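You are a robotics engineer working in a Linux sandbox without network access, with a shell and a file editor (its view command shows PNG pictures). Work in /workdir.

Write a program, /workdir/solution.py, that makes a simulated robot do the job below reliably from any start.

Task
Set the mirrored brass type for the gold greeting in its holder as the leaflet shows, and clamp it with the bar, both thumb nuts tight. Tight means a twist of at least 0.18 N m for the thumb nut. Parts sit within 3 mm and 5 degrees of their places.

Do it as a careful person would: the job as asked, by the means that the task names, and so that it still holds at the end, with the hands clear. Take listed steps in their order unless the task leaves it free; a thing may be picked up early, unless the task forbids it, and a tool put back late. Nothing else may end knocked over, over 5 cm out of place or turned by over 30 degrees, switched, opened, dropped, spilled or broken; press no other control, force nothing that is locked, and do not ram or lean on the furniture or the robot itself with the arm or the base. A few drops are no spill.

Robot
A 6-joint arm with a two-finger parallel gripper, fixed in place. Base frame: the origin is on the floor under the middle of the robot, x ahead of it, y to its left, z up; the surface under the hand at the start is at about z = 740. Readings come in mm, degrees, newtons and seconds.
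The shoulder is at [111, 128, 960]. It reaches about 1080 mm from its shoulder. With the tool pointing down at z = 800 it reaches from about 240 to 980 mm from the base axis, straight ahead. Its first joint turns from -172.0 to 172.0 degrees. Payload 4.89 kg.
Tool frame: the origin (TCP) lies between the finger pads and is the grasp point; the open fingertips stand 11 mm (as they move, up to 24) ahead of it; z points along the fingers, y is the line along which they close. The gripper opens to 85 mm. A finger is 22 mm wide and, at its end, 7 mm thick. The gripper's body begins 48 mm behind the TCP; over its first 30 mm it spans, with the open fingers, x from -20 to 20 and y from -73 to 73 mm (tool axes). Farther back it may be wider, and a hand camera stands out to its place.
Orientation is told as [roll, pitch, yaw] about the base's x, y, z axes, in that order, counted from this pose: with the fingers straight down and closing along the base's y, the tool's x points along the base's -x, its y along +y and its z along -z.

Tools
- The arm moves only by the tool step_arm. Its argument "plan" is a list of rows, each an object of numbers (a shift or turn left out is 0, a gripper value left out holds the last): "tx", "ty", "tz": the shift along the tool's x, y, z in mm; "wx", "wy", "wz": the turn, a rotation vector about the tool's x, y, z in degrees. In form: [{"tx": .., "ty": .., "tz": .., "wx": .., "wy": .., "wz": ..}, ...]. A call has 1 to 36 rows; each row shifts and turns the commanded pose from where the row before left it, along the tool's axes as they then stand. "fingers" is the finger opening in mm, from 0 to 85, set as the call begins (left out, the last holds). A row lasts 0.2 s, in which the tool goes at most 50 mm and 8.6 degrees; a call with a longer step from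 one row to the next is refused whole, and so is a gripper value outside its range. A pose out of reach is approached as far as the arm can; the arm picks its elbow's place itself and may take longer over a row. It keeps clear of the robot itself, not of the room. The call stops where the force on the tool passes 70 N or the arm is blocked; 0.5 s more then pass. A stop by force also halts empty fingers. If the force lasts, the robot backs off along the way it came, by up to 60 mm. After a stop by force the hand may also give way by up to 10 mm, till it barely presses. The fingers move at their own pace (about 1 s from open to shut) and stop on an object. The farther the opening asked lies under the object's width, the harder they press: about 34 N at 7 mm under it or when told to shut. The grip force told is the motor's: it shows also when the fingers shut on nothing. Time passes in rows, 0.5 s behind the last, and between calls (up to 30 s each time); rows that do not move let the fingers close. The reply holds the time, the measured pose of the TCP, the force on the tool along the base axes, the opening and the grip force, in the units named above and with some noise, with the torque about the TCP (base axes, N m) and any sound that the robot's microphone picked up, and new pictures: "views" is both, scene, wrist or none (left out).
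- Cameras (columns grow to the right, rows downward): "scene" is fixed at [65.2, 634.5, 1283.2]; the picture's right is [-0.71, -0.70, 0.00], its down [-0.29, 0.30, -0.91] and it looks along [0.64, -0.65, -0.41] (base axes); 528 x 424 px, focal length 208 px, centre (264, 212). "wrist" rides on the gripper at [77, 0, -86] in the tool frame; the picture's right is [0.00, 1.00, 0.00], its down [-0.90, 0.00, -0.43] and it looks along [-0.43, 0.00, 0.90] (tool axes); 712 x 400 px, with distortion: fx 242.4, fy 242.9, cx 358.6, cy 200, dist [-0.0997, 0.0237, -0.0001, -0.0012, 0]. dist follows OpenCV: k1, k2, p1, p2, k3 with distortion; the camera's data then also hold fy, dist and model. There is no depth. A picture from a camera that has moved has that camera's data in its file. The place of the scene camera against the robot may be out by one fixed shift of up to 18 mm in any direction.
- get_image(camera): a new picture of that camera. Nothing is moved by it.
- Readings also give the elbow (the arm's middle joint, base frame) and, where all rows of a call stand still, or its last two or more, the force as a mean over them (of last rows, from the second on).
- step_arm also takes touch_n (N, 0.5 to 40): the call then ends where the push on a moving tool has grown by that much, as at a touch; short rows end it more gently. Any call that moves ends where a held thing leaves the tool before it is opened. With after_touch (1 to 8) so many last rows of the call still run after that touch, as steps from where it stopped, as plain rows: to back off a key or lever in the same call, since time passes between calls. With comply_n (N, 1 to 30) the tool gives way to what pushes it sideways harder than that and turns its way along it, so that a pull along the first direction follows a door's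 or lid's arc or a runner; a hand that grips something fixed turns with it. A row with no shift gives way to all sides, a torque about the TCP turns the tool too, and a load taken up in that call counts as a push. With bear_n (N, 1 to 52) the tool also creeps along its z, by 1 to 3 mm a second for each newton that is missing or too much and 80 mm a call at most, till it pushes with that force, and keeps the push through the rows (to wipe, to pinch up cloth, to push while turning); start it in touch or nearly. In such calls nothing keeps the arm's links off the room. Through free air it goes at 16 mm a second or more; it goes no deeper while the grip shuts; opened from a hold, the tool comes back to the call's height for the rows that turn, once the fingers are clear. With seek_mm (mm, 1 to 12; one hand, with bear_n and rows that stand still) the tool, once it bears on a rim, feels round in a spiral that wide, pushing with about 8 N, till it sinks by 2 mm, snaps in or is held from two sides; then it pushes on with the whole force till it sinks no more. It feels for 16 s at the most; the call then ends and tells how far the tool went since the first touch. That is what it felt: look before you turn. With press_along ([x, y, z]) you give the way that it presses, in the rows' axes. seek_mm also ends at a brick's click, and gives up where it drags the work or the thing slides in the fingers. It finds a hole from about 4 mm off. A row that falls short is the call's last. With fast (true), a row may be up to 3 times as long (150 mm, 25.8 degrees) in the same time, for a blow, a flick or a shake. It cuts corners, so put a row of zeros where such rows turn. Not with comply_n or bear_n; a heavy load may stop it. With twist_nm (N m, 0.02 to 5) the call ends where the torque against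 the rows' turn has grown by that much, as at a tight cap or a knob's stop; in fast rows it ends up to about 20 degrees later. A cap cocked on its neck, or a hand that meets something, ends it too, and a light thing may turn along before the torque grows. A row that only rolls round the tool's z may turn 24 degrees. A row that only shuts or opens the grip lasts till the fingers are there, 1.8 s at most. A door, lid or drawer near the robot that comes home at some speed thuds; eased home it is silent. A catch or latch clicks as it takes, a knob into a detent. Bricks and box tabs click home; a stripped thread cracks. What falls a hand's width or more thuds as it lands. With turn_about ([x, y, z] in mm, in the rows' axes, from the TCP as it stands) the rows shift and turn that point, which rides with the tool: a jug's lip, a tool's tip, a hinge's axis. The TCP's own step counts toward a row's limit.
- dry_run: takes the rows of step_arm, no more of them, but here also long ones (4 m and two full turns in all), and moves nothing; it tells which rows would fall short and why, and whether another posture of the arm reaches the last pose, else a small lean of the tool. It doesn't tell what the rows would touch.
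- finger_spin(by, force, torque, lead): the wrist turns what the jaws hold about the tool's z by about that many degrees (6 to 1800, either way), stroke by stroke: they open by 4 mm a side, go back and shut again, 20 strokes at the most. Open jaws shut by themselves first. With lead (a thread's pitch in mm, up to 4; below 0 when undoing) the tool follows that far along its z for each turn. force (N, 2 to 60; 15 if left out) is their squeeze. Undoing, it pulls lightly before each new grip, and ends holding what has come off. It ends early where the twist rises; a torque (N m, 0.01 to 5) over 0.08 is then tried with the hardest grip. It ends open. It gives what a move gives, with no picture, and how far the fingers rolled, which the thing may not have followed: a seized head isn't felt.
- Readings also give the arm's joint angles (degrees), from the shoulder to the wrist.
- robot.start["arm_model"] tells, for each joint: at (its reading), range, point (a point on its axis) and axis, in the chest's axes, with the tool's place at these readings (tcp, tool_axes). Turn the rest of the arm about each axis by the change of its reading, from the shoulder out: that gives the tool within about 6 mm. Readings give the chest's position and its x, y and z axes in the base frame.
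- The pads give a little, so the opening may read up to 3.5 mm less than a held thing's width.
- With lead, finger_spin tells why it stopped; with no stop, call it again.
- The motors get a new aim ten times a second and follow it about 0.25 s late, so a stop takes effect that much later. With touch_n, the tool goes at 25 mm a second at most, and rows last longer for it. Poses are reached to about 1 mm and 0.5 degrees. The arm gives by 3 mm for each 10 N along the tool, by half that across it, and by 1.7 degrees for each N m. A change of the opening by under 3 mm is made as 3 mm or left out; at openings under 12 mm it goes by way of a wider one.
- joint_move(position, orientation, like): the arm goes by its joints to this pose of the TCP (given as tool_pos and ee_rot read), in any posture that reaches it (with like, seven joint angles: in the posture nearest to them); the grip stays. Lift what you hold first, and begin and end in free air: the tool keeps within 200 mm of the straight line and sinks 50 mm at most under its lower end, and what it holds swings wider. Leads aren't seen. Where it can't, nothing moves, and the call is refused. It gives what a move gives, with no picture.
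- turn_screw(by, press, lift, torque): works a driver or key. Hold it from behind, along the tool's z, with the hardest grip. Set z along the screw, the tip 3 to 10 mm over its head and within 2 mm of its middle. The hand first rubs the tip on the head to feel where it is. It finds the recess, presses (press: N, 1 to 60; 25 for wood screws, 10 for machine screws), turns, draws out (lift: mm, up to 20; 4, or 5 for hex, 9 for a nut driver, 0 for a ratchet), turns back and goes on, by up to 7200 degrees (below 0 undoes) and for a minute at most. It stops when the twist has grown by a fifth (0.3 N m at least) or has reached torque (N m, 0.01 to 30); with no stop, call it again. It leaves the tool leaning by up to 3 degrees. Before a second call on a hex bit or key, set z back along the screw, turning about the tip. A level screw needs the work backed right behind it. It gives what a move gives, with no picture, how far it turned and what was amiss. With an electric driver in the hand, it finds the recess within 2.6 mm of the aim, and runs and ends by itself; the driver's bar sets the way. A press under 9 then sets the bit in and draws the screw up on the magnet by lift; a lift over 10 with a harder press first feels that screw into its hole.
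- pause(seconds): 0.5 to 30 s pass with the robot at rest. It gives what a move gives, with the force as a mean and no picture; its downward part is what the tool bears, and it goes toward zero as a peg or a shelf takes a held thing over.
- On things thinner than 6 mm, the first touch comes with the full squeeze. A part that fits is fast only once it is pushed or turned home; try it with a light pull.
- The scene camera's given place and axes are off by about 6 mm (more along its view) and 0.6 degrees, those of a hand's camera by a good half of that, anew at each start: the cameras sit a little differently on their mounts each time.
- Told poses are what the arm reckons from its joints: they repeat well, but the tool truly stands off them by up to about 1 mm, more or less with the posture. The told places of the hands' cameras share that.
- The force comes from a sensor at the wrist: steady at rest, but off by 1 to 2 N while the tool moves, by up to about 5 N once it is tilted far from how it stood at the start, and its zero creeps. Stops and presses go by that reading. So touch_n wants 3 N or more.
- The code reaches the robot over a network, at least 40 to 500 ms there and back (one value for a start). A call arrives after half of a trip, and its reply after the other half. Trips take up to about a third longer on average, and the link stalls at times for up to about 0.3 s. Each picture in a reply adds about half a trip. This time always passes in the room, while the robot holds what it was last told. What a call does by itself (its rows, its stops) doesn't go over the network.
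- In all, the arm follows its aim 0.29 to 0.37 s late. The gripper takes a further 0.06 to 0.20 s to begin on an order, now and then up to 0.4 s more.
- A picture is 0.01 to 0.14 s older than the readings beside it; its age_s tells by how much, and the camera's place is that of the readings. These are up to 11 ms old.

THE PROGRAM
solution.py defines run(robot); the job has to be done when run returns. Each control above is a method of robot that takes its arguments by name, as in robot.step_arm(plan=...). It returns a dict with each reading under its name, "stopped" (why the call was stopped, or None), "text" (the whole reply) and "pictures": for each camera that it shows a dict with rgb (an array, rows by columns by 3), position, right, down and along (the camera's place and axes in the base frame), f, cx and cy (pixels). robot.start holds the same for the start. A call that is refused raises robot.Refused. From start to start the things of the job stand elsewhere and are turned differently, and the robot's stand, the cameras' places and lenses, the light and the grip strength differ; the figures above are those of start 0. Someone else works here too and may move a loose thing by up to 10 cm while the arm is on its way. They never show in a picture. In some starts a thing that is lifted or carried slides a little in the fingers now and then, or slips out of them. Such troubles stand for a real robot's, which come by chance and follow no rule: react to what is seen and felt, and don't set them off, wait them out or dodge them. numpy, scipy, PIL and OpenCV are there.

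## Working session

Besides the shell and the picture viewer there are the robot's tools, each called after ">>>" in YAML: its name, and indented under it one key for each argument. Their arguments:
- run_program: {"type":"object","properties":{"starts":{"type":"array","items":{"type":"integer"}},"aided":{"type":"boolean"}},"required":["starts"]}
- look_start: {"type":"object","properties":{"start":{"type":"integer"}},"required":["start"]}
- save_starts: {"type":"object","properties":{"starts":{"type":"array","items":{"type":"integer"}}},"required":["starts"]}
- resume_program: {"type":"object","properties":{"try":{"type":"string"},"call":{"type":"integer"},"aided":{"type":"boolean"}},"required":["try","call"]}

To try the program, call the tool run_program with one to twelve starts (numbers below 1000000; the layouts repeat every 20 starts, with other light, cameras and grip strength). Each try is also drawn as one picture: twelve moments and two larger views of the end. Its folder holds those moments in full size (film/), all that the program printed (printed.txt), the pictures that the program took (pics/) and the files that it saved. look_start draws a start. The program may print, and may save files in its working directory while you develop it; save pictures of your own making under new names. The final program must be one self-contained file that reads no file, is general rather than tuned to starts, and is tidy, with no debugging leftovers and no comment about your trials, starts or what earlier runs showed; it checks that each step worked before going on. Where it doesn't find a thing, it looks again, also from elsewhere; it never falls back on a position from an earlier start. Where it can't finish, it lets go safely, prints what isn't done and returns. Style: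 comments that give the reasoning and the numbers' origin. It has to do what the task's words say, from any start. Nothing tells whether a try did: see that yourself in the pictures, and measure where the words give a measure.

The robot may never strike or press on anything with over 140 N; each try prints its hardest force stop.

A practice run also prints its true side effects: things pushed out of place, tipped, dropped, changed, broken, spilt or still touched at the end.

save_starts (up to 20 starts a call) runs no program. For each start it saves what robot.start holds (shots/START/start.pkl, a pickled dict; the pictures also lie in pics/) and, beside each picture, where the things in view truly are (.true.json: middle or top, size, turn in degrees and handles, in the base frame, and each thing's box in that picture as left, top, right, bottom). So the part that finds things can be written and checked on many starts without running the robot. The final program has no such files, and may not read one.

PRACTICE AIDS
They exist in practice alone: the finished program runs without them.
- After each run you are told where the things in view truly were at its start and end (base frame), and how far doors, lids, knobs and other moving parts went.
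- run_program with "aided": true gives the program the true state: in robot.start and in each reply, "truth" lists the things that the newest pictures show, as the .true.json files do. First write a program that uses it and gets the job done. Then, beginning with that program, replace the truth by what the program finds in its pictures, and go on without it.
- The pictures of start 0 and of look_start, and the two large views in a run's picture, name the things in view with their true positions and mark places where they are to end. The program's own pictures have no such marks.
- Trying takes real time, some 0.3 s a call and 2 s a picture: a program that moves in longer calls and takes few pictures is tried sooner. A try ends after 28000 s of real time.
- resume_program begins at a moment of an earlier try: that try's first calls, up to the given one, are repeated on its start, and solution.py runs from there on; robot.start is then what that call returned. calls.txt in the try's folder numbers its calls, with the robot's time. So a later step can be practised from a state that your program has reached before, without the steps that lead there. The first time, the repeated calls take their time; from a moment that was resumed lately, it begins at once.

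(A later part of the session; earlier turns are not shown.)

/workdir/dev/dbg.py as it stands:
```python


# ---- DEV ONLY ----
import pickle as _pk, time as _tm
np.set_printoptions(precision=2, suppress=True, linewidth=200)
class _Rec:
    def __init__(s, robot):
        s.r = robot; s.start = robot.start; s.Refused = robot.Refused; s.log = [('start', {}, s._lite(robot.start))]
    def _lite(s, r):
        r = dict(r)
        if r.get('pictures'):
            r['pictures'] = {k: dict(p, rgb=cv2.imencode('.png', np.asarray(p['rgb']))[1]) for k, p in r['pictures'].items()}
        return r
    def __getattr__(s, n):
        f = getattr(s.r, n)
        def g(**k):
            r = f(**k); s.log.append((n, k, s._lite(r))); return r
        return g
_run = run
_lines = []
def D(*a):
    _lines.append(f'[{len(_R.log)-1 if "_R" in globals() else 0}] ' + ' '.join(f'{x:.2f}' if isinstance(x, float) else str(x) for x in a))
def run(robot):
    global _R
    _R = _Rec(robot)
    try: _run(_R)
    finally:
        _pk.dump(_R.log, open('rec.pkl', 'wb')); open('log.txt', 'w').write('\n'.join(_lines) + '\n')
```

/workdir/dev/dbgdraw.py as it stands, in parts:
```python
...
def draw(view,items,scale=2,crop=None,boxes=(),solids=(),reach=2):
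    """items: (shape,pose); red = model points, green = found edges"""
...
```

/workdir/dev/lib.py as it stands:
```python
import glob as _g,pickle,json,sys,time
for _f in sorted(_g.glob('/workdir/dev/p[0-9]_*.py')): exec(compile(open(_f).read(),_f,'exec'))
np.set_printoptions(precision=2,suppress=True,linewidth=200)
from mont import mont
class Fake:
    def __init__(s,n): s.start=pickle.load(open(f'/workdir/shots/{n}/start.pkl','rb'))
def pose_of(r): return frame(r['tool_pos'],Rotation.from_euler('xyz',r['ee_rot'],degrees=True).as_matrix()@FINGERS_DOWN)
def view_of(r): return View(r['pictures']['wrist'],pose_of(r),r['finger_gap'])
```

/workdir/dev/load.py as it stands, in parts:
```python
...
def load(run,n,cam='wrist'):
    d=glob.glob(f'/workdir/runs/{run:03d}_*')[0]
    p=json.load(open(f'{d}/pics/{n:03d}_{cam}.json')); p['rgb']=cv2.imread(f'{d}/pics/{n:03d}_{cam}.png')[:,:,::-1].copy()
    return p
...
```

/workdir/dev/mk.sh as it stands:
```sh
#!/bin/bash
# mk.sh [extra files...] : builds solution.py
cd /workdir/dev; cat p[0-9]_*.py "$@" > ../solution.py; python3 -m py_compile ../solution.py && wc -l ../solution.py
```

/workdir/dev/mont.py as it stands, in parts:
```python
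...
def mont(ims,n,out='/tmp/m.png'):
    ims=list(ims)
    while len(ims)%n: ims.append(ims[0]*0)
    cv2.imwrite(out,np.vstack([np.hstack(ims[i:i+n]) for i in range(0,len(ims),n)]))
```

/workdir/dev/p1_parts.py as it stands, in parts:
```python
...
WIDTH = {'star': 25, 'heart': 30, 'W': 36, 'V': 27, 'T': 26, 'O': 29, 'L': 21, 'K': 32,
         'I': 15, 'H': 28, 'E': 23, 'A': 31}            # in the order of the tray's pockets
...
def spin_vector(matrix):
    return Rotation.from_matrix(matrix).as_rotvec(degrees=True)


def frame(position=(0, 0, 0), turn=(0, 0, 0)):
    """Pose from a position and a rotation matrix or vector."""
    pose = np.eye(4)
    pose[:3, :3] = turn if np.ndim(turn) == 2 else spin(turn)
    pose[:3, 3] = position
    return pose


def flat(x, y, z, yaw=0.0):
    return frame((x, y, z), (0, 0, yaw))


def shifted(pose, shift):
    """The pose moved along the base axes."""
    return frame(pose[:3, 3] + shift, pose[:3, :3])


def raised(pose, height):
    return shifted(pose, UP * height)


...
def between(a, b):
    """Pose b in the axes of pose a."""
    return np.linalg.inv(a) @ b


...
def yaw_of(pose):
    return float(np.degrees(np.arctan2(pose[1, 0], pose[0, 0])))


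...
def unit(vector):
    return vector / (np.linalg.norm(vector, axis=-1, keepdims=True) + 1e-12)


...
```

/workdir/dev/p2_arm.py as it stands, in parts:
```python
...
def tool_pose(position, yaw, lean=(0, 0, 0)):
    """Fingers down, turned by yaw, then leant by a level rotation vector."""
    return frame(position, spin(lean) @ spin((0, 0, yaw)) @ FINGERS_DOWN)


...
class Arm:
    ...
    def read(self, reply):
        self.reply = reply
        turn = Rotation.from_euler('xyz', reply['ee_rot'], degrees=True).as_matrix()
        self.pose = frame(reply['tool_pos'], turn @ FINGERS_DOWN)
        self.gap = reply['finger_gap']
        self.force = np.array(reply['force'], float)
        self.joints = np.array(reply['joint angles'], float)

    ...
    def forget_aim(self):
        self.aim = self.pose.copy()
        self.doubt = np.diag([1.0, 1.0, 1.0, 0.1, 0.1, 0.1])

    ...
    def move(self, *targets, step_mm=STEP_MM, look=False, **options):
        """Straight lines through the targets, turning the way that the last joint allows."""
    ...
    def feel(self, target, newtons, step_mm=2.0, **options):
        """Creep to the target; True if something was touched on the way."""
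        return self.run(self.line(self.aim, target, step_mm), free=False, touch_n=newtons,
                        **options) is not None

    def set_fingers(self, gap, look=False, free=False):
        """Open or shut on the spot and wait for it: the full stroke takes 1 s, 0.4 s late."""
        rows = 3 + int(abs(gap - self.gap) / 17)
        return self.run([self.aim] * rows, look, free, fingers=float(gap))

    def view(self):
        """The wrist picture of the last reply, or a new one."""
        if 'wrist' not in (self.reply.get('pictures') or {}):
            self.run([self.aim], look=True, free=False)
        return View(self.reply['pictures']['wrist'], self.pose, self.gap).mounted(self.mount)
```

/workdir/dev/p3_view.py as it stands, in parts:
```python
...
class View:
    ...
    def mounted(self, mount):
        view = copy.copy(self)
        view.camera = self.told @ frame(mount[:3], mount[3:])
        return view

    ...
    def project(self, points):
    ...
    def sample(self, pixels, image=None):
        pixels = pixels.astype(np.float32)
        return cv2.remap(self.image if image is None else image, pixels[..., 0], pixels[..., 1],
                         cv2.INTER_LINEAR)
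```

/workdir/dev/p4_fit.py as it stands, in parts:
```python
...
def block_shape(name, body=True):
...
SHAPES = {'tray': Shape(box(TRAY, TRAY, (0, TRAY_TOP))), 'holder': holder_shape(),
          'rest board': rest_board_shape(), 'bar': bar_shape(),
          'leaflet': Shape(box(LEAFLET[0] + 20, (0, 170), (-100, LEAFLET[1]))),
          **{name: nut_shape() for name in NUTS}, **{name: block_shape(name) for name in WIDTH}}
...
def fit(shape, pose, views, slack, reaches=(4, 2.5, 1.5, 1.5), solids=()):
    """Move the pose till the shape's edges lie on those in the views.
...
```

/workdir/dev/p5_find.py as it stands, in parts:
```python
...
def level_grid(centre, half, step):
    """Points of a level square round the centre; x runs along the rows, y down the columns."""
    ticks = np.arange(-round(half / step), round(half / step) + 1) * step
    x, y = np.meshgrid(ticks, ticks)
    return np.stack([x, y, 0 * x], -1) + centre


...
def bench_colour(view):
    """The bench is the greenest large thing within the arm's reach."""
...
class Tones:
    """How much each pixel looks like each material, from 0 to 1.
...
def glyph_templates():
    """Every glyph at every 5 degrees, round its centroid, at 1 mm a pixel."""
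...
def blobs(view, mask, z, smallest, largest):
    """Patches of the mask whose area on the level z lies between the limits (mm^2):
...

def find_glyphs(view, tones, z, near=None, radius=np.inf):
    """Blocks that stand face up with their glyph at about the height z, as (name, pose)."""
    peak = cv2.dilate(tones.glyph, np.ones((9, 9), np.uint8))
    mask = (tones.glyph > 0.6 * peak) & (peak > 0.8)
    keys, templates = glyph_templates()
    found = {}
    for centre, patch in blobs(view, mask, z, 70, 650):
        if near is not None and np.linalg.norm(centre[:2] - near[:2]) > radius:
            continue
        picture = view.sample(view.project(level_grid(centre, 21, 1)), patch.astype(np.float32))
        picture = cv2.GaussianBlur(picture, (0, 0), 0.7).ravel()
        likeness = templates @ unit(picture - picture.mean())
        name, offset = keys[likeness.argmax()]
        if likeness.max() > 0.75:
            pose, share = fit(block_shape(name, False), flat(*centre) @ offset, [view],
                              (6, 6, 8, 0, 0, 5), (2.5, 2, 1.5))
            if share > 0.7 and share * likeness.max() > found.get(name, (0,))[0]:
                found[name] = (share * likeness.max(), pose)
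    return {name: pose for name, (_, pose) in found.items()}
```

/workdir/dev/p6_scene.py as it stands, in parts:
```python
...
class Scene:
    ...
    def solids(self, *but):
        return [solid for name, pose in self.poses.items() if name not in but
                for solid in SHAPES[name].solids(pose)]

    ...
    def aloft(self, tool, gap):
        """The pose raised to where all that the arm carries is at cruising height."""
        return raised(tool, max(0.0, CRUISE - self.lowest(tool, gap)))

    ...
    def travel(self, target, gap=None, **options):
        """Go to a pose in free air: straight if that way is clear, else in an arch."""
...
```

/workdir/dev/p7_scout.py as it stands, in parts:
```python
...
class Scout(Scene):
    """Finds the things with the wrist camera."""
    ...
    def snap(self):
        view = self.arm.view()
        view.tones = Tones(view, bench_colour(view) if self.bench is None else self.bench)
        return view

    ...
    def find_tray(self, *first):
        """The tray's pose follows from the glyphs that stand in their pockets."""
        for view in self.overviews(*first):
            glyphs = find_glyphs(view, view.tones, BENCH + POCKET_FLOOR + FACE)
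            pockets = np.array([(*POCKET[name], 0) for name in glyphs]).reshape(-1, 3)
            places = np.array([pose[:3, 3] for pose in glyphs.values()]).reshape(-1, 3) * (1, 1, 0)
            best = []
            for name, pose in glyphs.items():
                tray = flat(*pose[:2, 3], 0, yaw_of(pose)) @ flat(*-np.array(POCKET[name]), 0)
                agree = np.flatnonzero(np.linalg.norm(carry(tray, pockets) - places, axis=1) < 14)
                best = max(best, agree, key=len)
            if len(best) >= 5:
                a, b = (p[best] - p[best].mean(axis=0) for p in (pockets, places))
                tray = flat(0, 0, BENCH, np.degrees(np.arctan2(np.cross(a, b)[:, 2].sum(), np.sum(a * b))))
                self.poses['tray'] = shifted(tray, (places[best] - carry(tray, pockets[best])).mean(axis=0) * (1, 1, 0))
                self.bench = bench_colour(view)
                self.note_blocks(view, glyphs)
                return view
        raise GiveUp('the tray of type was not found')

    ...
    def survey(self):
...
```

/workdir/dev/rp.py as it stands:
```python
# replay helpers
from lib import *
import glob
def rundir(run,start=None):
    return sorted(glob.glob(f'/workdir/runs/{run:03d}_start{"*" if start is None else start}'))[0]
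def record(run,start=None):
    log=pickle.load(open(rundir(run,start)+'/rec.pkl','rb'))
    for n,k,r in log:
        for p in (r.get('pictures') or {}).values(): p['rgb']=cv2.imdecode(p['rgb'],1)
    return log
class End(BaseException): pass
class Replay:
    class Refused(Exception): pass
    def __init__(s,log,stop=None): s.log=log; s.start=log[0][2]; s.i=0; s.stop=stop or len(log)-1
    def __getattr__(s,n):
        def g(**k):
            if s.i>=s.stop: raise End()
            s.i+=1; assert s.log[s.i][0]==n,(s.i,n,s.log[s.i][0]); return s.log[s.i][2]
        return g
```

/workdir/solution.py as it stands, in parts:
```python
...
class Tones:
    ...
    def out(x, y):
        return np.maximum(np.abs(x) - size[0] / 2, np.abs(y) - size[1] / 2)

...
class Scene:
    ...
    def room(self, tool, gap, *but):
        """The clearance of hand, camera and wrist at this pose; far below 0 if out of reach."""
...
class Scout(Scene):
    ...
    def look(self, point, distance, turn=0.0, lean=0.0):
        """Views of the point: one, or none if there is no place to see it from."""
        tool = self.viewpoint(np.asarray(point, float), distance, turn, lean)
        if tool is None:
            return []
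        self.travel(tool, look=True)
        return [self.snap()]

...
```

```bash
cd /workdir/dev; cat > t5.py <<'E'
from rp import *
log=record(14,6)
for i,(n,k,r) in enumerate(log):
    if r.get('pictures') and 'wrist' in r['pictures']:
        v=view_of(r); d=between(v.tool,v.told); 
        if i==0: d0=d; print({k:x for k,x in r['pictures']['wrist'].items() if k!='rgb'}); print(d)
        print(i,d[:3,3],spin_vector(between(d0,d)[:3,:3]),r['pictures']['wrist'].get('age_s'))
print(log[-1][2]['text'])
E
python3 t5.py
```

```text
{'position': array([ 486.8,   88.5, 1116.4]), 'right': array([-0.,  1., -0.]), 'down': array([0.9 , 0.  , 0.43]), 'along': array([ 0.43, -0.  , -0.9 ]), 'f': 242.4, 'cx': 358.6, 'cy': 200.0, 'fy': 242.9, 'dist': array([-0.1 ,  0.02, -0.  , -0.  ,  0.  ]), 'model': 'radial', 'age_s': 0.044}
[[ -0.    -0.9   -0.43  76.7 ]
 [  1.     0.    -0.     0.03]
 [  0.    -0.43   0.9  -86.4 ]
 [  0.     0.     0.     1.  ]]
0 [ 76.7    0.03 -86.4 ] [-0. -0.  0.] 0.044
1 [ 76.54   0.07 -86.4 ] [0.01 0.06 0.01] 0.025
2 [ 76.32   0.22 -86.27] [ 0.02  0.02 -0.04] 0.05
3 [ 76.91   0.19 -86.53] [-0.1   0.21  0.01] 0.026
4 [ 76.83   0.51 -86.55] [-0.02  0.05 -0.01] 0.031
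5 [ 76.91  -0.03 -86.44] [0.13 0.04 0.05] 0.035
6 [ 76.67  -0.08 -86.7 ] [ 0.14  0.14 -0.02] 0.03
7 [ 76.46  -0.06 -86.6 ] [ 0.02  0.06 -0.06] 0.052
8 [ 76.53   0.11 -86.87] [-0.03  0.05 -0.07] 0.044
9 [ 76.51  -0.   -86.37] [-0.    0.09 -0.02] 0.037
10 [ 76.92  -0.2  -86.5 ] [0.08 0.14 0.02] 0.051
13 [ 76.42   0.15 -86.93] [0.15 0.14 0.08] 0.042
14 [ 76.77  -0.21 -86.63] [0.14 0.13 0.09] 0.053
15 [ 76.46   0.06 -86.5 ] [-0.09  0.15  0.05] 0.037
16 [ 77.06   0.13 -86.2 ] [-0.12  0.2   0.02] 0.054
42 [ 76.38   0.18 -86.44] [-0.04  0.16  0.06] 0.054
44 [ 77.18   0.29 -86.74] [-0.06  0.08  0.03] 0.027
45 [ 76.7   -0.14 -86.23] [0.07 0.14 0.02] 0.031
48 [ 77.02  -0.06 -86.43] [0.09 0.14 0.04] 0.032
49 [ 76.73  -0.02 -86.43] [0.08 0.12 0.02] 0.027
50 [ 76.95   0.18 -86.5 ] [-0.1   0.15  0.05] 0.027
51 [ 76.83  -0.21 -86.6 ] [-0.11  0.18 -0.  ] 0.04
77 [ 76.87   0.03 -86.4 ] [-0.13  0.12  0.02] 0.049
79 [ 76.64   0.24 -86.63] [-0.04  0.16  0.03] 0.045
80 [ 76.93  -0.05 -86.63] [ 0.1   0.17 -0.01] 0.025
83 [ 76.78  -0.18 -86.53] [0.1  0.13 0.08] 0.05
84 [ 76.9   -0.09 -86.43] [0.11 0.14 0.05] 0.047
85 [ 76.72   0.14 -86.43] [0.04 0.03 0.01] 0.052
t: 191.4
tool_pos: [615.7, -99.2, 837.5]
ee_rot: [0.1, 0.2, 39.1]
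force: [0.2, 0.4, -0.1]
moment: [-0.06, 0.05, 0.0]
finger_gap: 17.6
gripper_force: 0.0
joint angles: [-23.8, 23.0, 0.0, 110.8, 133.7, 90.1, -62.9]
elbow: [215.1, -60.9, 1351.0]
joints allow a turn about the tool's z of: [230.0, -110.0]
chest position: [-0.1, -0.0, 960.1]
chest axes: [[1.0, 0.0, 0.0], [0.0, 1.0, 0.0], [0.0, 0.0, 1.0]]
stopped in row 6: the held thing left the tool; the commanded pose is now the measured one
```

```bash
cd /workdir/dev; cat > ex11.py <<'E'
def run(robot):
    s=Scout(robot); arm=s.arm
    s.survey(); D('mount',arm.mount)
    name='W'; row=1
    b=s.poses[name]
    grip=tool_pose((min(0,WIDTH[name]/2-12.5),0,38.1),180)
    s.travel(raised(b@grip,50),44,look=True); v=s.snap()
    b,sh=fit(block_shape(name,False),b,[v],(4,4,0,0,0,4),(6,4,2.5,1.5,1.5),s.solids(name)); tool=b@grip
    arm.move(raised(tool,22)); arm.feel(tool,6,4)
    arm.set_fingers(20); ih=between(arm.pose,b)
    del s.poses[name]; s.held=name; s.in_hand=ih
    arm.move(s.aloft(tool,28),step_mm=15)
    def aim(x,row):
        slot=flat(x,row*22.1,12)
        s.travel(raised(s.poses['holder']@slot@np.linalg.inv(s.in_hand),48),look=True); v=s.snap()
        s.in_hand=between(arm.pose,fit(block_shape(name,False),arm.pose@s.in_hand,[v],(3,3,1,0,2,3),(4,2.5,1.5,1.5))[0])
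        occ=s.solids('holder')+SHAPES[name].solids(arm.pose@s.in_hand)
        h,sh=fit(SHAPES['holder'],s.poses['holder'],[v],(5,5,1.5,0,0,2),(7,4,2.5,1.5,1.5),occ); D('holder',h[:3,3],yaw_of(h),sh)
        s.poses['holder']=H=flat(*h[:2,3],740,yaw_of(h))
        return H@slot@np.linalg.inv(s.in_hand),H
    def where(): 
        p=between(H,arm.pose@s.in_hand); return np.r_[p[:3,3],yaw_of(p)]
    def force(): return (arm.force-f0)@H[:3,:3]
    for row in (1,-1):
        tool,H=aim(30,row)
        arm.move(raised(tool,13)); arm.run([arm.aim]*3); f0=arm.force
        for dy,dyaw in ((0,0),(.7,0),(1.4,0),(2,0),(-.7,0),(-1.4,0),(-2,0),(0,1),(0,-1),(0,2)):
            t=shifted(tool,H[:3,1]*dy*row)@frame(turn=(0,0,dyaw))
            arm.move(raised(t,25)); arm.move(raised(t,12)); a=where()
            arm.feel(raised(t,-3),6,1.5); D(row,dy,dyaw,'from',a,'to',where(),force())
            if where()[2]>14 and row<0:
                arm.run([arm.aim]*6,free=False,bear_n=10,seek_mm=2.5); D('   seek',where(),force(),arm.reply['text'].split('\n')[-1]); arm.forget_aim()
            arm.move(raised(arm.aim,14))
        for sx in (1,-1):
            tool,H=aim(sx*44,row); arm.move(raised(tool,12)); arm.feel(raised(tool,-3),6,1.5); D('end',sx,where(),force())
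            arm.move(raised(arm.aim,2.5)); arm.feel(shifted(arm.aim,H[:3,0]*sx*7),3,.7); D('  pushed',where(),force(),'face',where()[0]+sx*18)
            for d in (1.5,-1.5):
                arm.feel(shifted(arm.aim,H[:3,1]*d*2),3,.7); D('  side',where(),force())
            arm.move(shifted(raised(tool,3),-H[:3,0]*sx)); arm.move(raised(tool,25))
    arm.move(raised(tool,12)); arm.feel(raised(tool,-3),6,1.5); arm.set_fingers(36); arm.move(raised(tool,60))
E
./mk.sh ex11.py dbg.py
```

```text
1124 ../solution.py
```

>>> run_program:
  starts: [2]
  aided: true

```text
start 2: the program crashed; ended at 30 s after 9 calls; force stops 0; side effects: none; picture: runs/015_start2/film.png
truly, at the start (base frame, mm): type holder middle [682.0, 309.0, 760.0], turned 75.0 degrees; brass star block middle [485.0, 430.0, 763.0], turned -45.0 degrees; letter w block middle [401.0, 516.0, 763.0], turned -45.0 degrees; letter i block middle [601.0, 546.0, 763.0], turned -45.0 degrees; letter t block middle [543.0, 488.0, 763.0], turned -45.0 degrees; letter h block middle [559.0, 589.0, 763.0], turned -45.0 degrees; letter l block middle [459.0, 573.0, 763.0], turned -45.0 degrees; letter o block middle [501.0, 531.0, 763.0], turned -45.0 degrees; letter v block middle [358.0, 558.0, 763.0], turned -45.0 degrees; letter e block middle [517.0, 631.0, 763.0], turned -45.0 degrees; brass heart block middle [443.0, 473.0, 763.0], turned -45.0 degrees; clamp bar middle [866.0, 209.0, 764.0], turned 45.0 degrees; thumb nut middle [883.0, 94.0, 755.0], turned 102.0 degrees; thumb nut middle [907.0, 310.0, 755.0], turned -42.0 degrees; type board middle [480.0, 552.0, 746.0], turned -45.0 degrees; letter k block middle [416.0, 616.0, 763.0], turned -45.0 degrees
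truly, at the end (base frame, mm): type holder middle [682.0, 309.0, 760.0], turned 75.0 degrees; brass star block middle [485.0, 430.0, 763.0], turned -45.0 degrees; letter w block middle [401.0, 516.0, 763.0], turned -45.0 degrees; letter i block middle [601.0, 546.0, 763.0], turned -45.0 degrees; letter t block middle [543.0, 488.0, 763.0], turned -45.0 degrees; letter h block middle [559.0, 589.0, 763.0], turned -45.0 degrees; letter l block middle [459.0, 573.0, 763.0], turned -45.0 degrees; letter o block middle [501.0, 531.0, 763.0], turned -45.0 degrees; letter v block middle [358.0, 558.0, 763.0], turned -45.0 degrees; letter e block middle [517.0, 631.0, 763.0], turned -45.0 degrees; brass heart block middle [443.0, 473.0, 763.0], turned -45.0 degrees; clamp bar middle [866.0, 209.0, 764.0], turned 45.0 degrees; thumb nut middle [883.0, 94.0, 755.0], turned 102.0 degrees; thumb nut middle [907.0, 310.0, 755.0], turned -42.0 degrees; clamp board middle [887.0, 187.0, 749.0], turned -45.0 degrees
Traceback (most recent call last):
  File "solution.py", line 1122, in run
    try: _run(_R)
         ~~~~^^^^
  File "solution.py", line 1061, in run
    b=s.poses[name]
      ~~~~~~~^^^^^^
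KeyError: 'W'
```

```bash
cd /workdir; cat runs/015_start2/log.txt | cut -c1-250
```

```text
[9] mount [-7.58  2.07  1.04 -0.13  0.28 -0.34]
```

```bash
cd /workdir/dev; cat > t6.py <<'E'
from rp import *
log=record(15,2); ims=[]
for i in range(1,8):
    v=view_of(log[i][2]); v.tones=Tones(v,bench_colour(view_of(log[1][2])))
    g=find_glyphs(v,v.tones,779); print(i,set(WIDTH)-set(g))
    if i in(1,7,4):
        peak = cv2.dilate(v.tones.glyph, np.ones((9, 9), np.uint8)); mask = (v.tones.glyph > 0.6 * peak) & (peak > 0.8)
        for im in (log[i][2]['pictures']['wrist']['rgb'][:,:,::-1],np.dstack([np.clip(v.tones.glyph*100,0,255)]*2+[mask*255]).astype(np.uint8)):
            ims.append(cv2.resize(im[20:270,200:520],None,fx=2,fy=2,interpolation=cv2.INTER_CUBIC))
mont(ims,2)
E
python3 t6.py
```

```text
1 {'W'}
2 set()
3 set()
4 set()
5 set()
6 {'A'}
7 {'W'}
```

View /tmp/m.png

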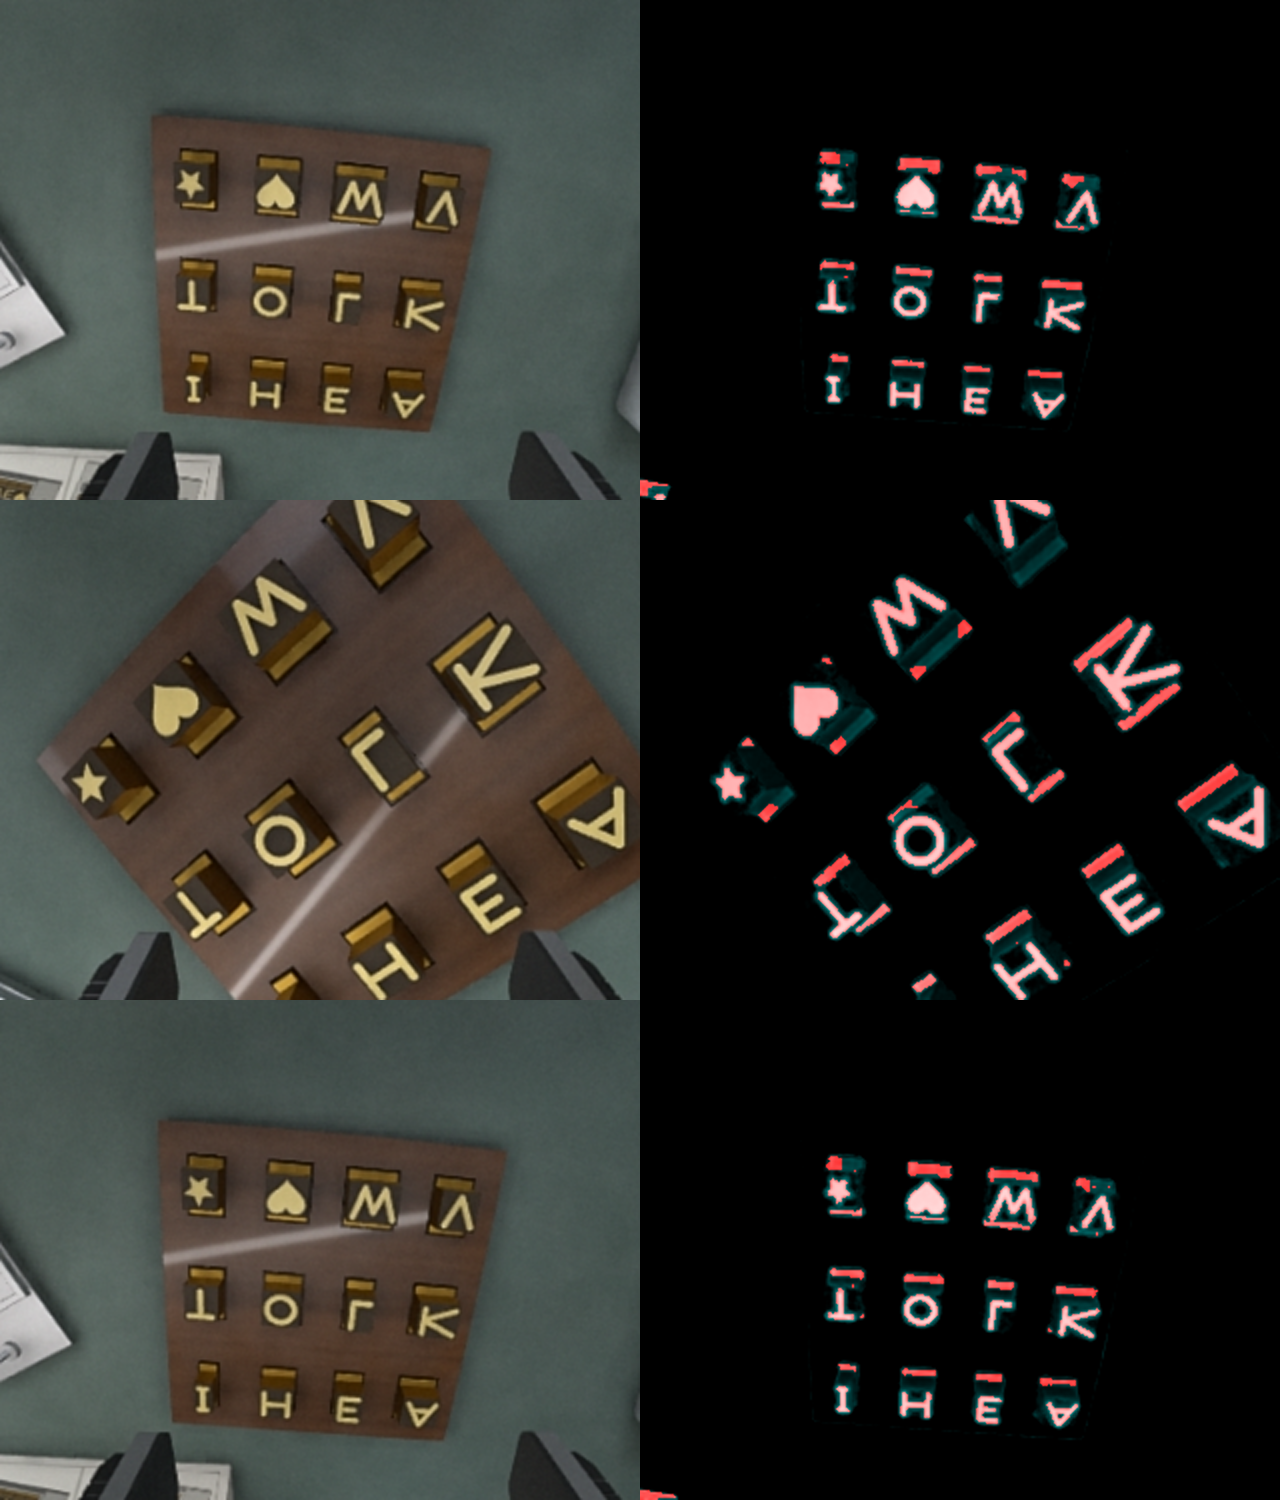

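```bash
cd /workdir/dev; python3 - <<'E'
s=open('p5_find.py').read()
a=s.index('def find_glyphs')
s=s[:a]+'''def find_glyphs(view, z, near=None, radius=np.inf):
    """Blocks that stand face up with their glyph at about the height z, as {name: pose}."""
    keys, templates = glyph_templates()
    patches, found = [], {}
    # Against the palest spot in a wide window the brass shoulders drop out; in a narrow
    # one a shaded glyph stays in.
    for window in (25, 9):
        peak = cv2.dilate(view.tones.glyph, np.ones((window, window), np.uint8))
        patches += blobs(view, (view.tones.glyph > 0.6 * peak) & (peak > 0.8), z, 70, 650)
    for centre, patch in patches:
        if near is not None and np.linalg.norm(centre[:2] - near[:2]) > radius:
            continue
        picture = view.sample(view.project(level_grid(centre, 21, 1)), patch.astype(np.float32))
        picture = cv2.GaussianBlur(picture, (0, 0), 0.7).ravel()
        likeness = templates @ unit(picture - picture.mean())
        name, offset = keys[likeness.argmax()]
        if likeness.max() > max(0.75, found.get(name, (0,))[0] + 0.03):
            pose, share = fit(block_shape(name, False), flat(*centre) @ offset, [view],
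                              (6, 6, 8, 0, 0, 5), (2.5, 2, 1.5))
            if share > 0.7:
                found[name] = (likeness.max(), pose)
    return {name: pose for name, (_, pose) in found.items()}


'''
open('p5_find.py','w').write(s)
s=open('p7_scout.py').read()
s=s.replace("find_glyphs(view, view.tones, ","find_glyphs(view, ")
open('p7_scout.py','w').write(s)
E
sed -i 's/find_glyphs(v,v.tones,779)/find_glyphs(v,779)/' t6.py; python3 t6.py; ./mk.sh ex11.py dbg.py
```

```text
1 set()
2 set()
3 set()
4 set()
5 set()
6 {'A'}
7 set()
1127 ../solution.py
```

>>> run_program:
  starts: [2]
  aided: true

```text
start 2: the program ran to its end; ended at 283 s after 143 calls; force stops 0; side effects: none; picture: runs/016_start2/film.png
truly, at the start (base frame, mm): type holder middle [682.0, 309.0, 760.0], turned 75.0 degrees; brass star block middle [485.0, 430.0, 763.0], turned -45.0 degrees; letter w block middle [401.0, 516.0, 763.0], turned -45.0 degrees; letter i block middle [601.0, 546.0, 763.0], turned -45.0 degrees; letter t block middle [543.0, 488.0, 763.0], turned -45.0 degrees; letter h block middle [559.0, 589.0, 763.0], turned -45.0 degrees; letter l block middle [459.0, 573.0, 763.0], turned -45.0 degrees; letter o block middle [501.0, 531.0, 763.0], turned -45.0 degrees; letter v block middle [358.0, 558.0, 763.0], turned -45.0 degrees; letter e block middle [517.0, 631.0, 763.0], turned -45.0 degrees; brass heart block middle [443.0, 473.0, 763.0], turned -45.0 degrees; clamp bar middle [866.0, 209.0, 764.0], turned 45.0 degrees; thumb nut middle [883.0, 94.0, 755.0], turned 102.0 degrees; thumb nut middle [907.0, 310.0, 755.0], turned -42.0 degrees; type board middle [480.0, 552.0, 746.0], turned -45.0 degrees; letter k block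 middle [416.0, 616.0, 763.0], turned -45.0 degrees
truly, at the end (base frame, mm): type holder middle [682.0, 309.0, 760.0], turned 75.0 degrees; brass star block middle [485.0, 430.0, 763.0], turned -45.0 degrees; letter w block middle [692.0, 260.0, 768.0], turned 75.0 degrees; letter i block middle [601.0, 546.0, 763.0], turned -45.0 degrees; letter t block middle [543.0, 488.0, 763.0], turned -45.0 degrees; letter h block middle [559.0, 589.0, 763.0], turned -45.0 degrees; letter l block middle [459.0, 573.0, 763.0], turned -45.0 degrees; letter o block middle [501.0, 531.0, 763.0], turned -45.0 degrees; letter v block middle [358.0, 558.0, 763.0], turned -45.0 degrees; letter e block middle [517.0, 631.0, 763.0], turned -45.0 degrees; brass heart block middle [443.0, 473.0, 763.0], turned -45.0 degrees; clamp bar middle [866.0, 209.0, 764.0], turned 45.0 degrees; thumb nut middle [883.0, 94.0, 755.0], turned 102.0 degrees; thumb nut middle [907.0, 310.0, 755.0], turned -42.0 degrees; clamp board middle [887.0, 187.0, 749.0], turned -45.0 degrees; leaflet middle [875.0, 552.0, 873.0], turned -42.0 degrees
```

```bash
cd /workdir; cat runs/016_start2/log.txt | cut -c1-250
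```

```text
[9] mount [-7.4   2.1   1.   -0.14  0.23 -0.26]
[15] holder [682.61 307.92 739.63] 75.18 0.88
[20] 1 0 0 from [30.48 22.3  24.18 -0.11] to [30.17 22.32 12.18 -0.11] [0.14 0.24 0.6 ]
[24] 1 0.70 0 from [29.61 23.62 24.18 -0.11] to [29.8  22.53 12.08 -0.11] [-0.24  0.14  0.8 ]
[28] 1 1.40 0 from [30.13 23.24 23.68 -0.11] to [30.13 22.83 12.08 -0.11] [ 0.35 -0.53  0.8 ]
[32] 1 2 0 from [29.67 24.63 23.48 -0.11] to [29.92 24.49 20.98 -0.11] [-0.01  0.41  0.8 ]
[36] 1 -0.70 0 from [30.11 21.37 23.58 -0.11] to [30.31 22.21 14.88 -0.11] [-0.04  1.33 -0.3 ]
[40] 1 -1.40 0 from [29.76 20.35 24.08 -0.11] to [29.85 20.37 17.08 -0.11] [0.68 0.18 1.2 ]
[44] 1 -2 0 from [30.1  20.23 24.18 -0.11] to [30.14 20.45 17.08 -0.11] [0.36 0.2  1.5 ]
[48] 1 0 1 from [30.   22.25 24.58 -1.11] to [30.04 22.47 11.98 -1.11] [ 0.34 -0.12 -0.1 ]
[52] 1 0 -1 from [30.05 22.02 24.38  0.99] to [30.21 22.58 12.18  0.89] [0.26 0.17 0.5 ]
[56] 1 0 2 from [29.85 22.02 24.28 -2.01] to [29.75 22.34 15.88 -1.81] [0.14 0.24 0.7 ]
[58] holder [682.75 307.98 739.61] 75.12 0.90
[60] end 1 [44.08 22.27 12.05  0.07] [1.04 0.38 1.  ]
[62]   pushed [48.25 22.55 14.25  0.07] [-0.68 -0.18 -0.6 ] face 66.25
[63]   side [48.32 22.6  14.55 -0.03] [-0.38 -0.51 -0.1 ]
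[64]   side [48.35 22.03 14.45 -0.03] [ 0.57  0.57 -1.  ]
[67] holder [682.36 308.08 739.57] 74.97 0.78
[69] end -1 [-43.43  22.05  12.17   0.14] [ 0.41  0.42 -0.1 ]
[71]   pushed [-47.06  21.7   14.37   0.04] [ 1.24  1.16 -0.9 ] face -65.06
[72]   side [-47.3   22.5   14.57   0.04] [ 1.02 -0.35 -1.1 ]
[73]   side [-47.31  21.97  14.77   0.04] [ 0.69  0.91 -1.1 ]
[76] holder [682.46 307.91 739.4 ] 75.14 0.94
[81] -1 0 0 from [ 29.89 -22.15  23.83  -0.01] to [ 29.97 -22.44  12.13  -0.01] [-0.41 -0.01  1.2 ]
[85] -1 0.70 0 from [ 29.98 -23.27  24.43  -0.01] to [ 29.9  -22.98  12.13  -0.01] [0.24 0.27 1.  ]
[89] -1 1.40 0 from [ 29.79 -23.73  24.53  -0.01] to [ 29.59 -22.96  12.03  -0.01] [0.41 0.42 1.2 ]
[93] -1 2 0 from [ 29.45 -23.61  24.43  -0.01] to [ 29.86 -23.13  12.13  -0.01] [0.65 3.38 1.5 ]
[97] -1 -0.70 0 from [ 29.9  -21.01  24.03  -0.01] to [ 29.65 -22.49  12.33  -0.01] [ 0.1  -1.94  1.3 ]
[101] -1 -1.40 0 from [ 29.57 -20.17  24.23  -0.01] to [ 29.77 -20.53  17.13  -0.01] [ 0.34 -0.12  0.4 ]
[102]    seek [ 29.1  -22.9   12.63  -0.1 ] [-0.65  1.28  0.9 ] stopped in row 6: it sank and bears again, or is held from two sides; the commanded pose is now the measured one
[106] -1 -2 0 from [ 30.24 -20.42  24.13  -0.11] to [ 30.16 -20.48  16.93  -0.11] [ 0.91 -0.69  0.1 ]
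[107]    seek [ 29.88 -22.59  12.46  -0.01] [ 0.51 -0.38  1.7 ] stopped in row 6: it sank and bears again, or is held from two sides; the commanded pose is now the measured one
[111] -1 0 1 from [ 30.03 -22.    24.02  -0.91] to [ 30.58 -22.91  12.13  -0.81] [-0.18 -0.88  0.5 ]
[115] -1 0 -1 from [ 29.94 -22.32  24.53   0.79] to [ 30.55 -22.74  12.13   0.79] [ 0.4  -0.72  1.  ]
[119] -1 0 2 from [ 30.33 -21.96  23.93  -2.01] to [ 30.5  -22.42  15.93  -1.61] [ 0.53 -1.21  1.2 ]
[120]    seek [ 29.66 -22.69  12.25  -0.81] [ 0.35 -0.94  0.2 ] stopped in row 6: it sank and bears again, or is held from two sides; the commanded pose is now the measured one
[122] holder [682.36 308.11 739.21] 75.09 1.00
[124] end 1 [ 44.25 -22.34  11.93  -0.03] [ 0.42 -0.41  0.8 ]
[126]   pushed [ 47.44 -22.56  14.52  -0.03] [ 0.91 -2.65  0.1 ] face 65.44
[127]   side [ 46.96 -22.5   14.52  -0.03] [ 0.54 -2.03  0.6 ]
[128]   side [ 47.02 -23.04  14.52  -0.03] [0.43 0.32 0.3 ]
[131] holder [682.06 308.19 739.12] 75.07 0.97
[133] end -1 [-44.39 -22.72  12.08  -0.02] [ 0.1  -0.39  1.4 ]
[135]   pushed [-47.33 -22.5   14.47  -0.02] [ 0.57 -0.99  0.6 ] face -65.33
[136]   side [-47.24 -22.54  14.58  -0.02] [ 0.19 -1.5   1.  ]
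[137]   side [-47.25 -23.2   14.67  -0.02] [ 0.7  0.5 -0.1]
```

```bash
cd /workdir/dev
cat > ex12.py <<'E'
def run(robot):
    s=Scout(robot); arm=s.arm
    s.survey(); D('mount',arm.mount); out=[]
    T=s.poses['tray']; H=s.poses['holder']; base=dict(s.poses)
    front=shifted(H,-unit(H[:3,3]*(1,1,0))*210)
    plan=[('star',H@flat(40,20,12),0,0),('W',H@flat(5,22.5,12),0,0),('T',T@flat(60,-41,22),50,0),('V',T@flat(-60,41,34),0,50),('I',H@flat(-35,-15,35,30),40,0),('H',front@flat(0,0,25),0,55),('O',T@flat(125,30,30),30,20),('heart',front@flat(90,0,25),60,0),('E',H@flat(25,0,50),15,20)]
    for name,spot,a,b_ in plan:
      try:
        b=s.poses[name]
        grip=tool_pose((0,0,38.1),180)
        s.travel(raised(b@grip,50),44,look=True); v=s.snap()
        b,sh=fit(block_shape(name,False),b,[v],(4,4,0,0,0,4),(6,4,2.5,1.5,1.5),s.solids(name)); tool=b@grip
        arm.move(raised(tool,22)); arm.feel(tool,6,4)
        arm.set_fingers(20); ih=between(arm.pose,b)
        del s.poses[name]; s.held=name; s.in_hand=ih
        arm.move(s.aloft(tool,28),step_mm=15)
        if name=='star': spot=H@flat(52,22.5,12)
        if name=='W': spot=H@flat(19,22.5,12)
        opts=[spot@flat(0,0,0,y)@frame(turn=(b_,-a,0))@np.linalg.inv(ih) for y in ((0,) if not a+b_ else range(0,360,45))]
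        t=max(opts,key=lambda t:s.room(t,50)); D(name,'room',s.room(t,50))
        s.travel(s.aloft(raised(t,30),50)); arm.feel(t,5,4); arm.set_fingers(50); s.held=None; arm.move(raised(arm.aim,60))
      except Setback as e:
        D('slip',e); s.held=None; spot=arm.pose
      p=spot[:3,3]*(1,1,0)+(0,0,765); ids=[]
      if a+b_==0: s.poses[name]=spot; continue
      arm.set_fingers(85)
      for turn in (0,110,-110):
        s.look(p,190,turn); ids.append(len(_R.log)-1)
      out.append((name,p,ids,dict(s.poses),arm.mount,s.bench))
    _pk.dump(out,open('drops.pkl','wb'))
E
./mk.sh ex12.py dbg.py
```

```text
1117 ../solution.py
```

>>> run_program:
  starts: [2,31]
  aided: true

```text
start 2: the program ran to its end; ended at 395 s after 119 calls; force stops 0; side effects: none; picture: runs/017_start2/film.png
truly, at the start (base frame, mm): type holder middle [682.0, 309.0, 760.0], turned 75.0 degrees; brass star block middle [485.0, 430.0, 763.0], turned -45.0 degrees; letter w block middle [401.0, 516.0, 763.0], turned -45.0 degrees; letter i block middle [601.0, 546.0, 763.0], turned -45.0 degrees; letter t block middle [543.0, 488.0, 763.0], turned -45.0 degrees; letter h block middle [559.0, 589.0, 763.0], turned -45.0 degrees; letter l block middle [459.0, 573.0, 763.0], turned -45.0 degrees; letter o block middle [501.0, 531.0, 763.0], turned -45.0 degrees; letter v block middle [358.0, 558.0, 763.0], turned -45.0 degrees; letter e block middle [517.0, 631.0, 763.0], turned -45.0 degrees; brass heart block middle [443.0, 473.0, 763.0], turned -45.0 degrees; clamp bar middle [866.0, 209.0, 764.0], turned 45.0 degrees; thumb nut middle [883.0, 94.0, 755.0], turned 102.0 degrees; thumb nut middle [907.0, 310.0, 755.0], turned -42.0 degrees; type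 board middle [480.0, 552.0, 746.0], turned -45.0 degrees; letter k block middle [416.0, 616.0, 763.0], turned -45.0 degrees
truly, at the end (base frame, mm): type holder middle [682.0, 309.0, 760.0], turned 75.0 degrees; brass star block middle [675.0, 367.0, 775.0], turned -136.0 degrees; letter w block middle [665.0, 331.0, 768.0], turned 75.0 degrees; letter i block middle [688.0, 283.0, 763.0], turned 165.0 degrees; letter t block middle [510.0, 468.0, 765.0], turned -60.0 degrees; letter h block middle [492.0, 220.0, 756.0], turned -103.0 degrees; letter l block middle [459.0, 573.0, 763.0], turned -45.0 degrees; letter o block middle [599.0, 478.0, 764.0], turned -153.0 degrees; letter v block middle [462.0, 629.0, 768.0], turned -134.0 degrees; letter e block middle [713.0, 317.0, 769.0], turned 76.0 degrees; brass heart block middle [505.0, 286.0, 755.0], turned -106.0 degrees; clamp bar middle [866.0, 209.0, 764.0], turned 45.0 degrees; thumb nut middle [883.0, 94.0, 755.0], turned 102.0 degrees; thumb nut middle [907.0, 310.0, 755.0], turned -42.0 degrees; clamp board middle [887.0, 187.0, 749.0], turned -45.0 degrees; leaflet middle [875.0, 552.0, 873.0], turned -42.0 degrees

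start 31: the program ran to its end; ended at 408 s after 118 calls; force stops 0; side effects: none; picture: runs/017_start31/film.png
truly, at the start (base frame, mm): type holder middle [618.0, -278.0, 760.0], turned -3.0 degrees; brass star block middle [516.0, -137.0, 763.0], turned -86.0 degrees; letter w block middle [507.0, -18.0, 763.0], turned -86.0 degrees; letter i block middle [680.0, -125.0, 763.0], turned -86.0 degrees; letter t block middle [598.0, -131.0, 763.0], turned -86.0 degrees; letter h block middle [675.0, -65.0, 763.0], turned -86.0 degrees; letter l block middle [589.0, -11.0, 763.0], turned -86.0 degrees; letter o block middle [594.0, -71.0, 763.0], turned -86.0 degrees; letter v block middle [503.0, 42.0, 763.0], turned -86.0 degrees; letter e block middle [671.0, -5.0, 763.0], turned -86.0 degrees; brass heart block middle [512.0, -78.0, 763.0], turned -86.0 degrees; clamp bar middle [605.0, -519.0, 764.0], turned -8.0 degrees; thumb nut middle [709.0, -633.0, 755.0], turned -15.0 degrees; thumb nut middle [634.0, -485.0, 755.0], turned -14.0 degrees
truly, at the end (base frame, mm): type holder middle [618.0, -278.0, 760.0], turned -3.0 degrees; brass star block middle [568.0, -298.0, 772.0], turned 87.0 degrees; letter w block middle [633.0, -303.0, 770.0], turned -13.0 degrees; letter i block middle [667.0, -255.0, 765.0], turned -128.0 degrees; letter t block middle [605.0, -127.0, 763.0], turned -87.0 degrees; letter h block middle [427.0, -185.0, 756.0], turned -8.0 degrees; letter l block middle [589.0, -11.0, 763.0], turned -86.0 degrees; letter o block middle [630.0, -176.0, 764.0], turned -177.0 degrees; letter v block middle [627.0, 25.0, 768.0], turned -177.0 degrees; letter e block middle [620.0, -250.0, 769.0], turned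 98.0 degrees; brass heart block middle [358.0, -188.0, 755.0], turned -4.0 degrees; clamp bar middle [605.0, -519.0, 764.0], turned -8.0 degrees; thumb nut middle [709.0, -633.0, 755.0], turned -15.0 degrees; thumb nut middle [634.0, -485.0, 755.0], turned -14.0 degrees; type board middle [591.0, -41.0, 746.0], turned -86.0 degrees; clamp board middle [601.0, -549.0, 749.0], turned -98.0 degrees
```

```bash
cd /workdir/dev; cat ../runs/017_*/log.txt | cut -c1-150; cat > v5.py <<'E'
from rp import *
from dbgdraw import draw
def cases(run,start):
    log=record(run,start)
    for name,p,ids,poses,m,bench in pickle.load(open(rundir(run,start)+'/drops.pkl','rb')):
        vs=[view_of(log[i][2]).mounted(m) for i in ids]
        for v in vs: v.tones=Tones(v,bench)
        t=[t for i in ids for t in log[i][2]['truth'] if f' {name.lower()} block' in t['name']]
        yield name,p,vs,poses,(t[0] if t else None)
if __name__=='__main__':
  ims=[]
  for name,p,vs,poses,t in cases(17,2):
    c=t['centre'] if t else p; print(name,t and (t['centre'],t['tilt']))
    for v in vs:
        ims.append(draw(v,[],2,(c,65,55))); u=copy.copy(v); u.image=np.dstack([v.tones.brass,v.tones.brown*.5,v.tones.dark])*255; ims.append(draw(u,[],2,(c,65,55)))
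  mont(ims,6)
E
python3 v5.py
```

```text
[9] mount [-7.56  2.04  1.02 -0.14  0.26 -0.26]
[14] star room 8.58
[23] W room 7.75
[32] T room 13.57
[45] V room 8.89
[58] I room 20.00
[71] H room 6.88
[84] O room 20.00
[97] heart room 20.00
[111] E room 20.00
[9] mount [-1.84 -1.38  7.31  0.01 -0.04  0.03]
[14] star room 7.20
[23] W room 7.86
[32] T room 12.62
[45] V room 8.73
[58] I room 20.00
[71] H room 8.10
[84] O room 20.00
[97] heart room 20.00
[110] E room 20.00
T ([510.0, 468.0, 765.0], 90)
V ([462.0, 629.0, 768.0], 0)
I ([688.0, 283.0, 763.0], 87)
H ([492.0, 220.0, 756.0], 0)
O ([599.0, 478.0, 764.0], 26)
heart ([505.0, 286.0, 755.0], 90)
E ([713.0, 317.0, 769.0], 105)
```

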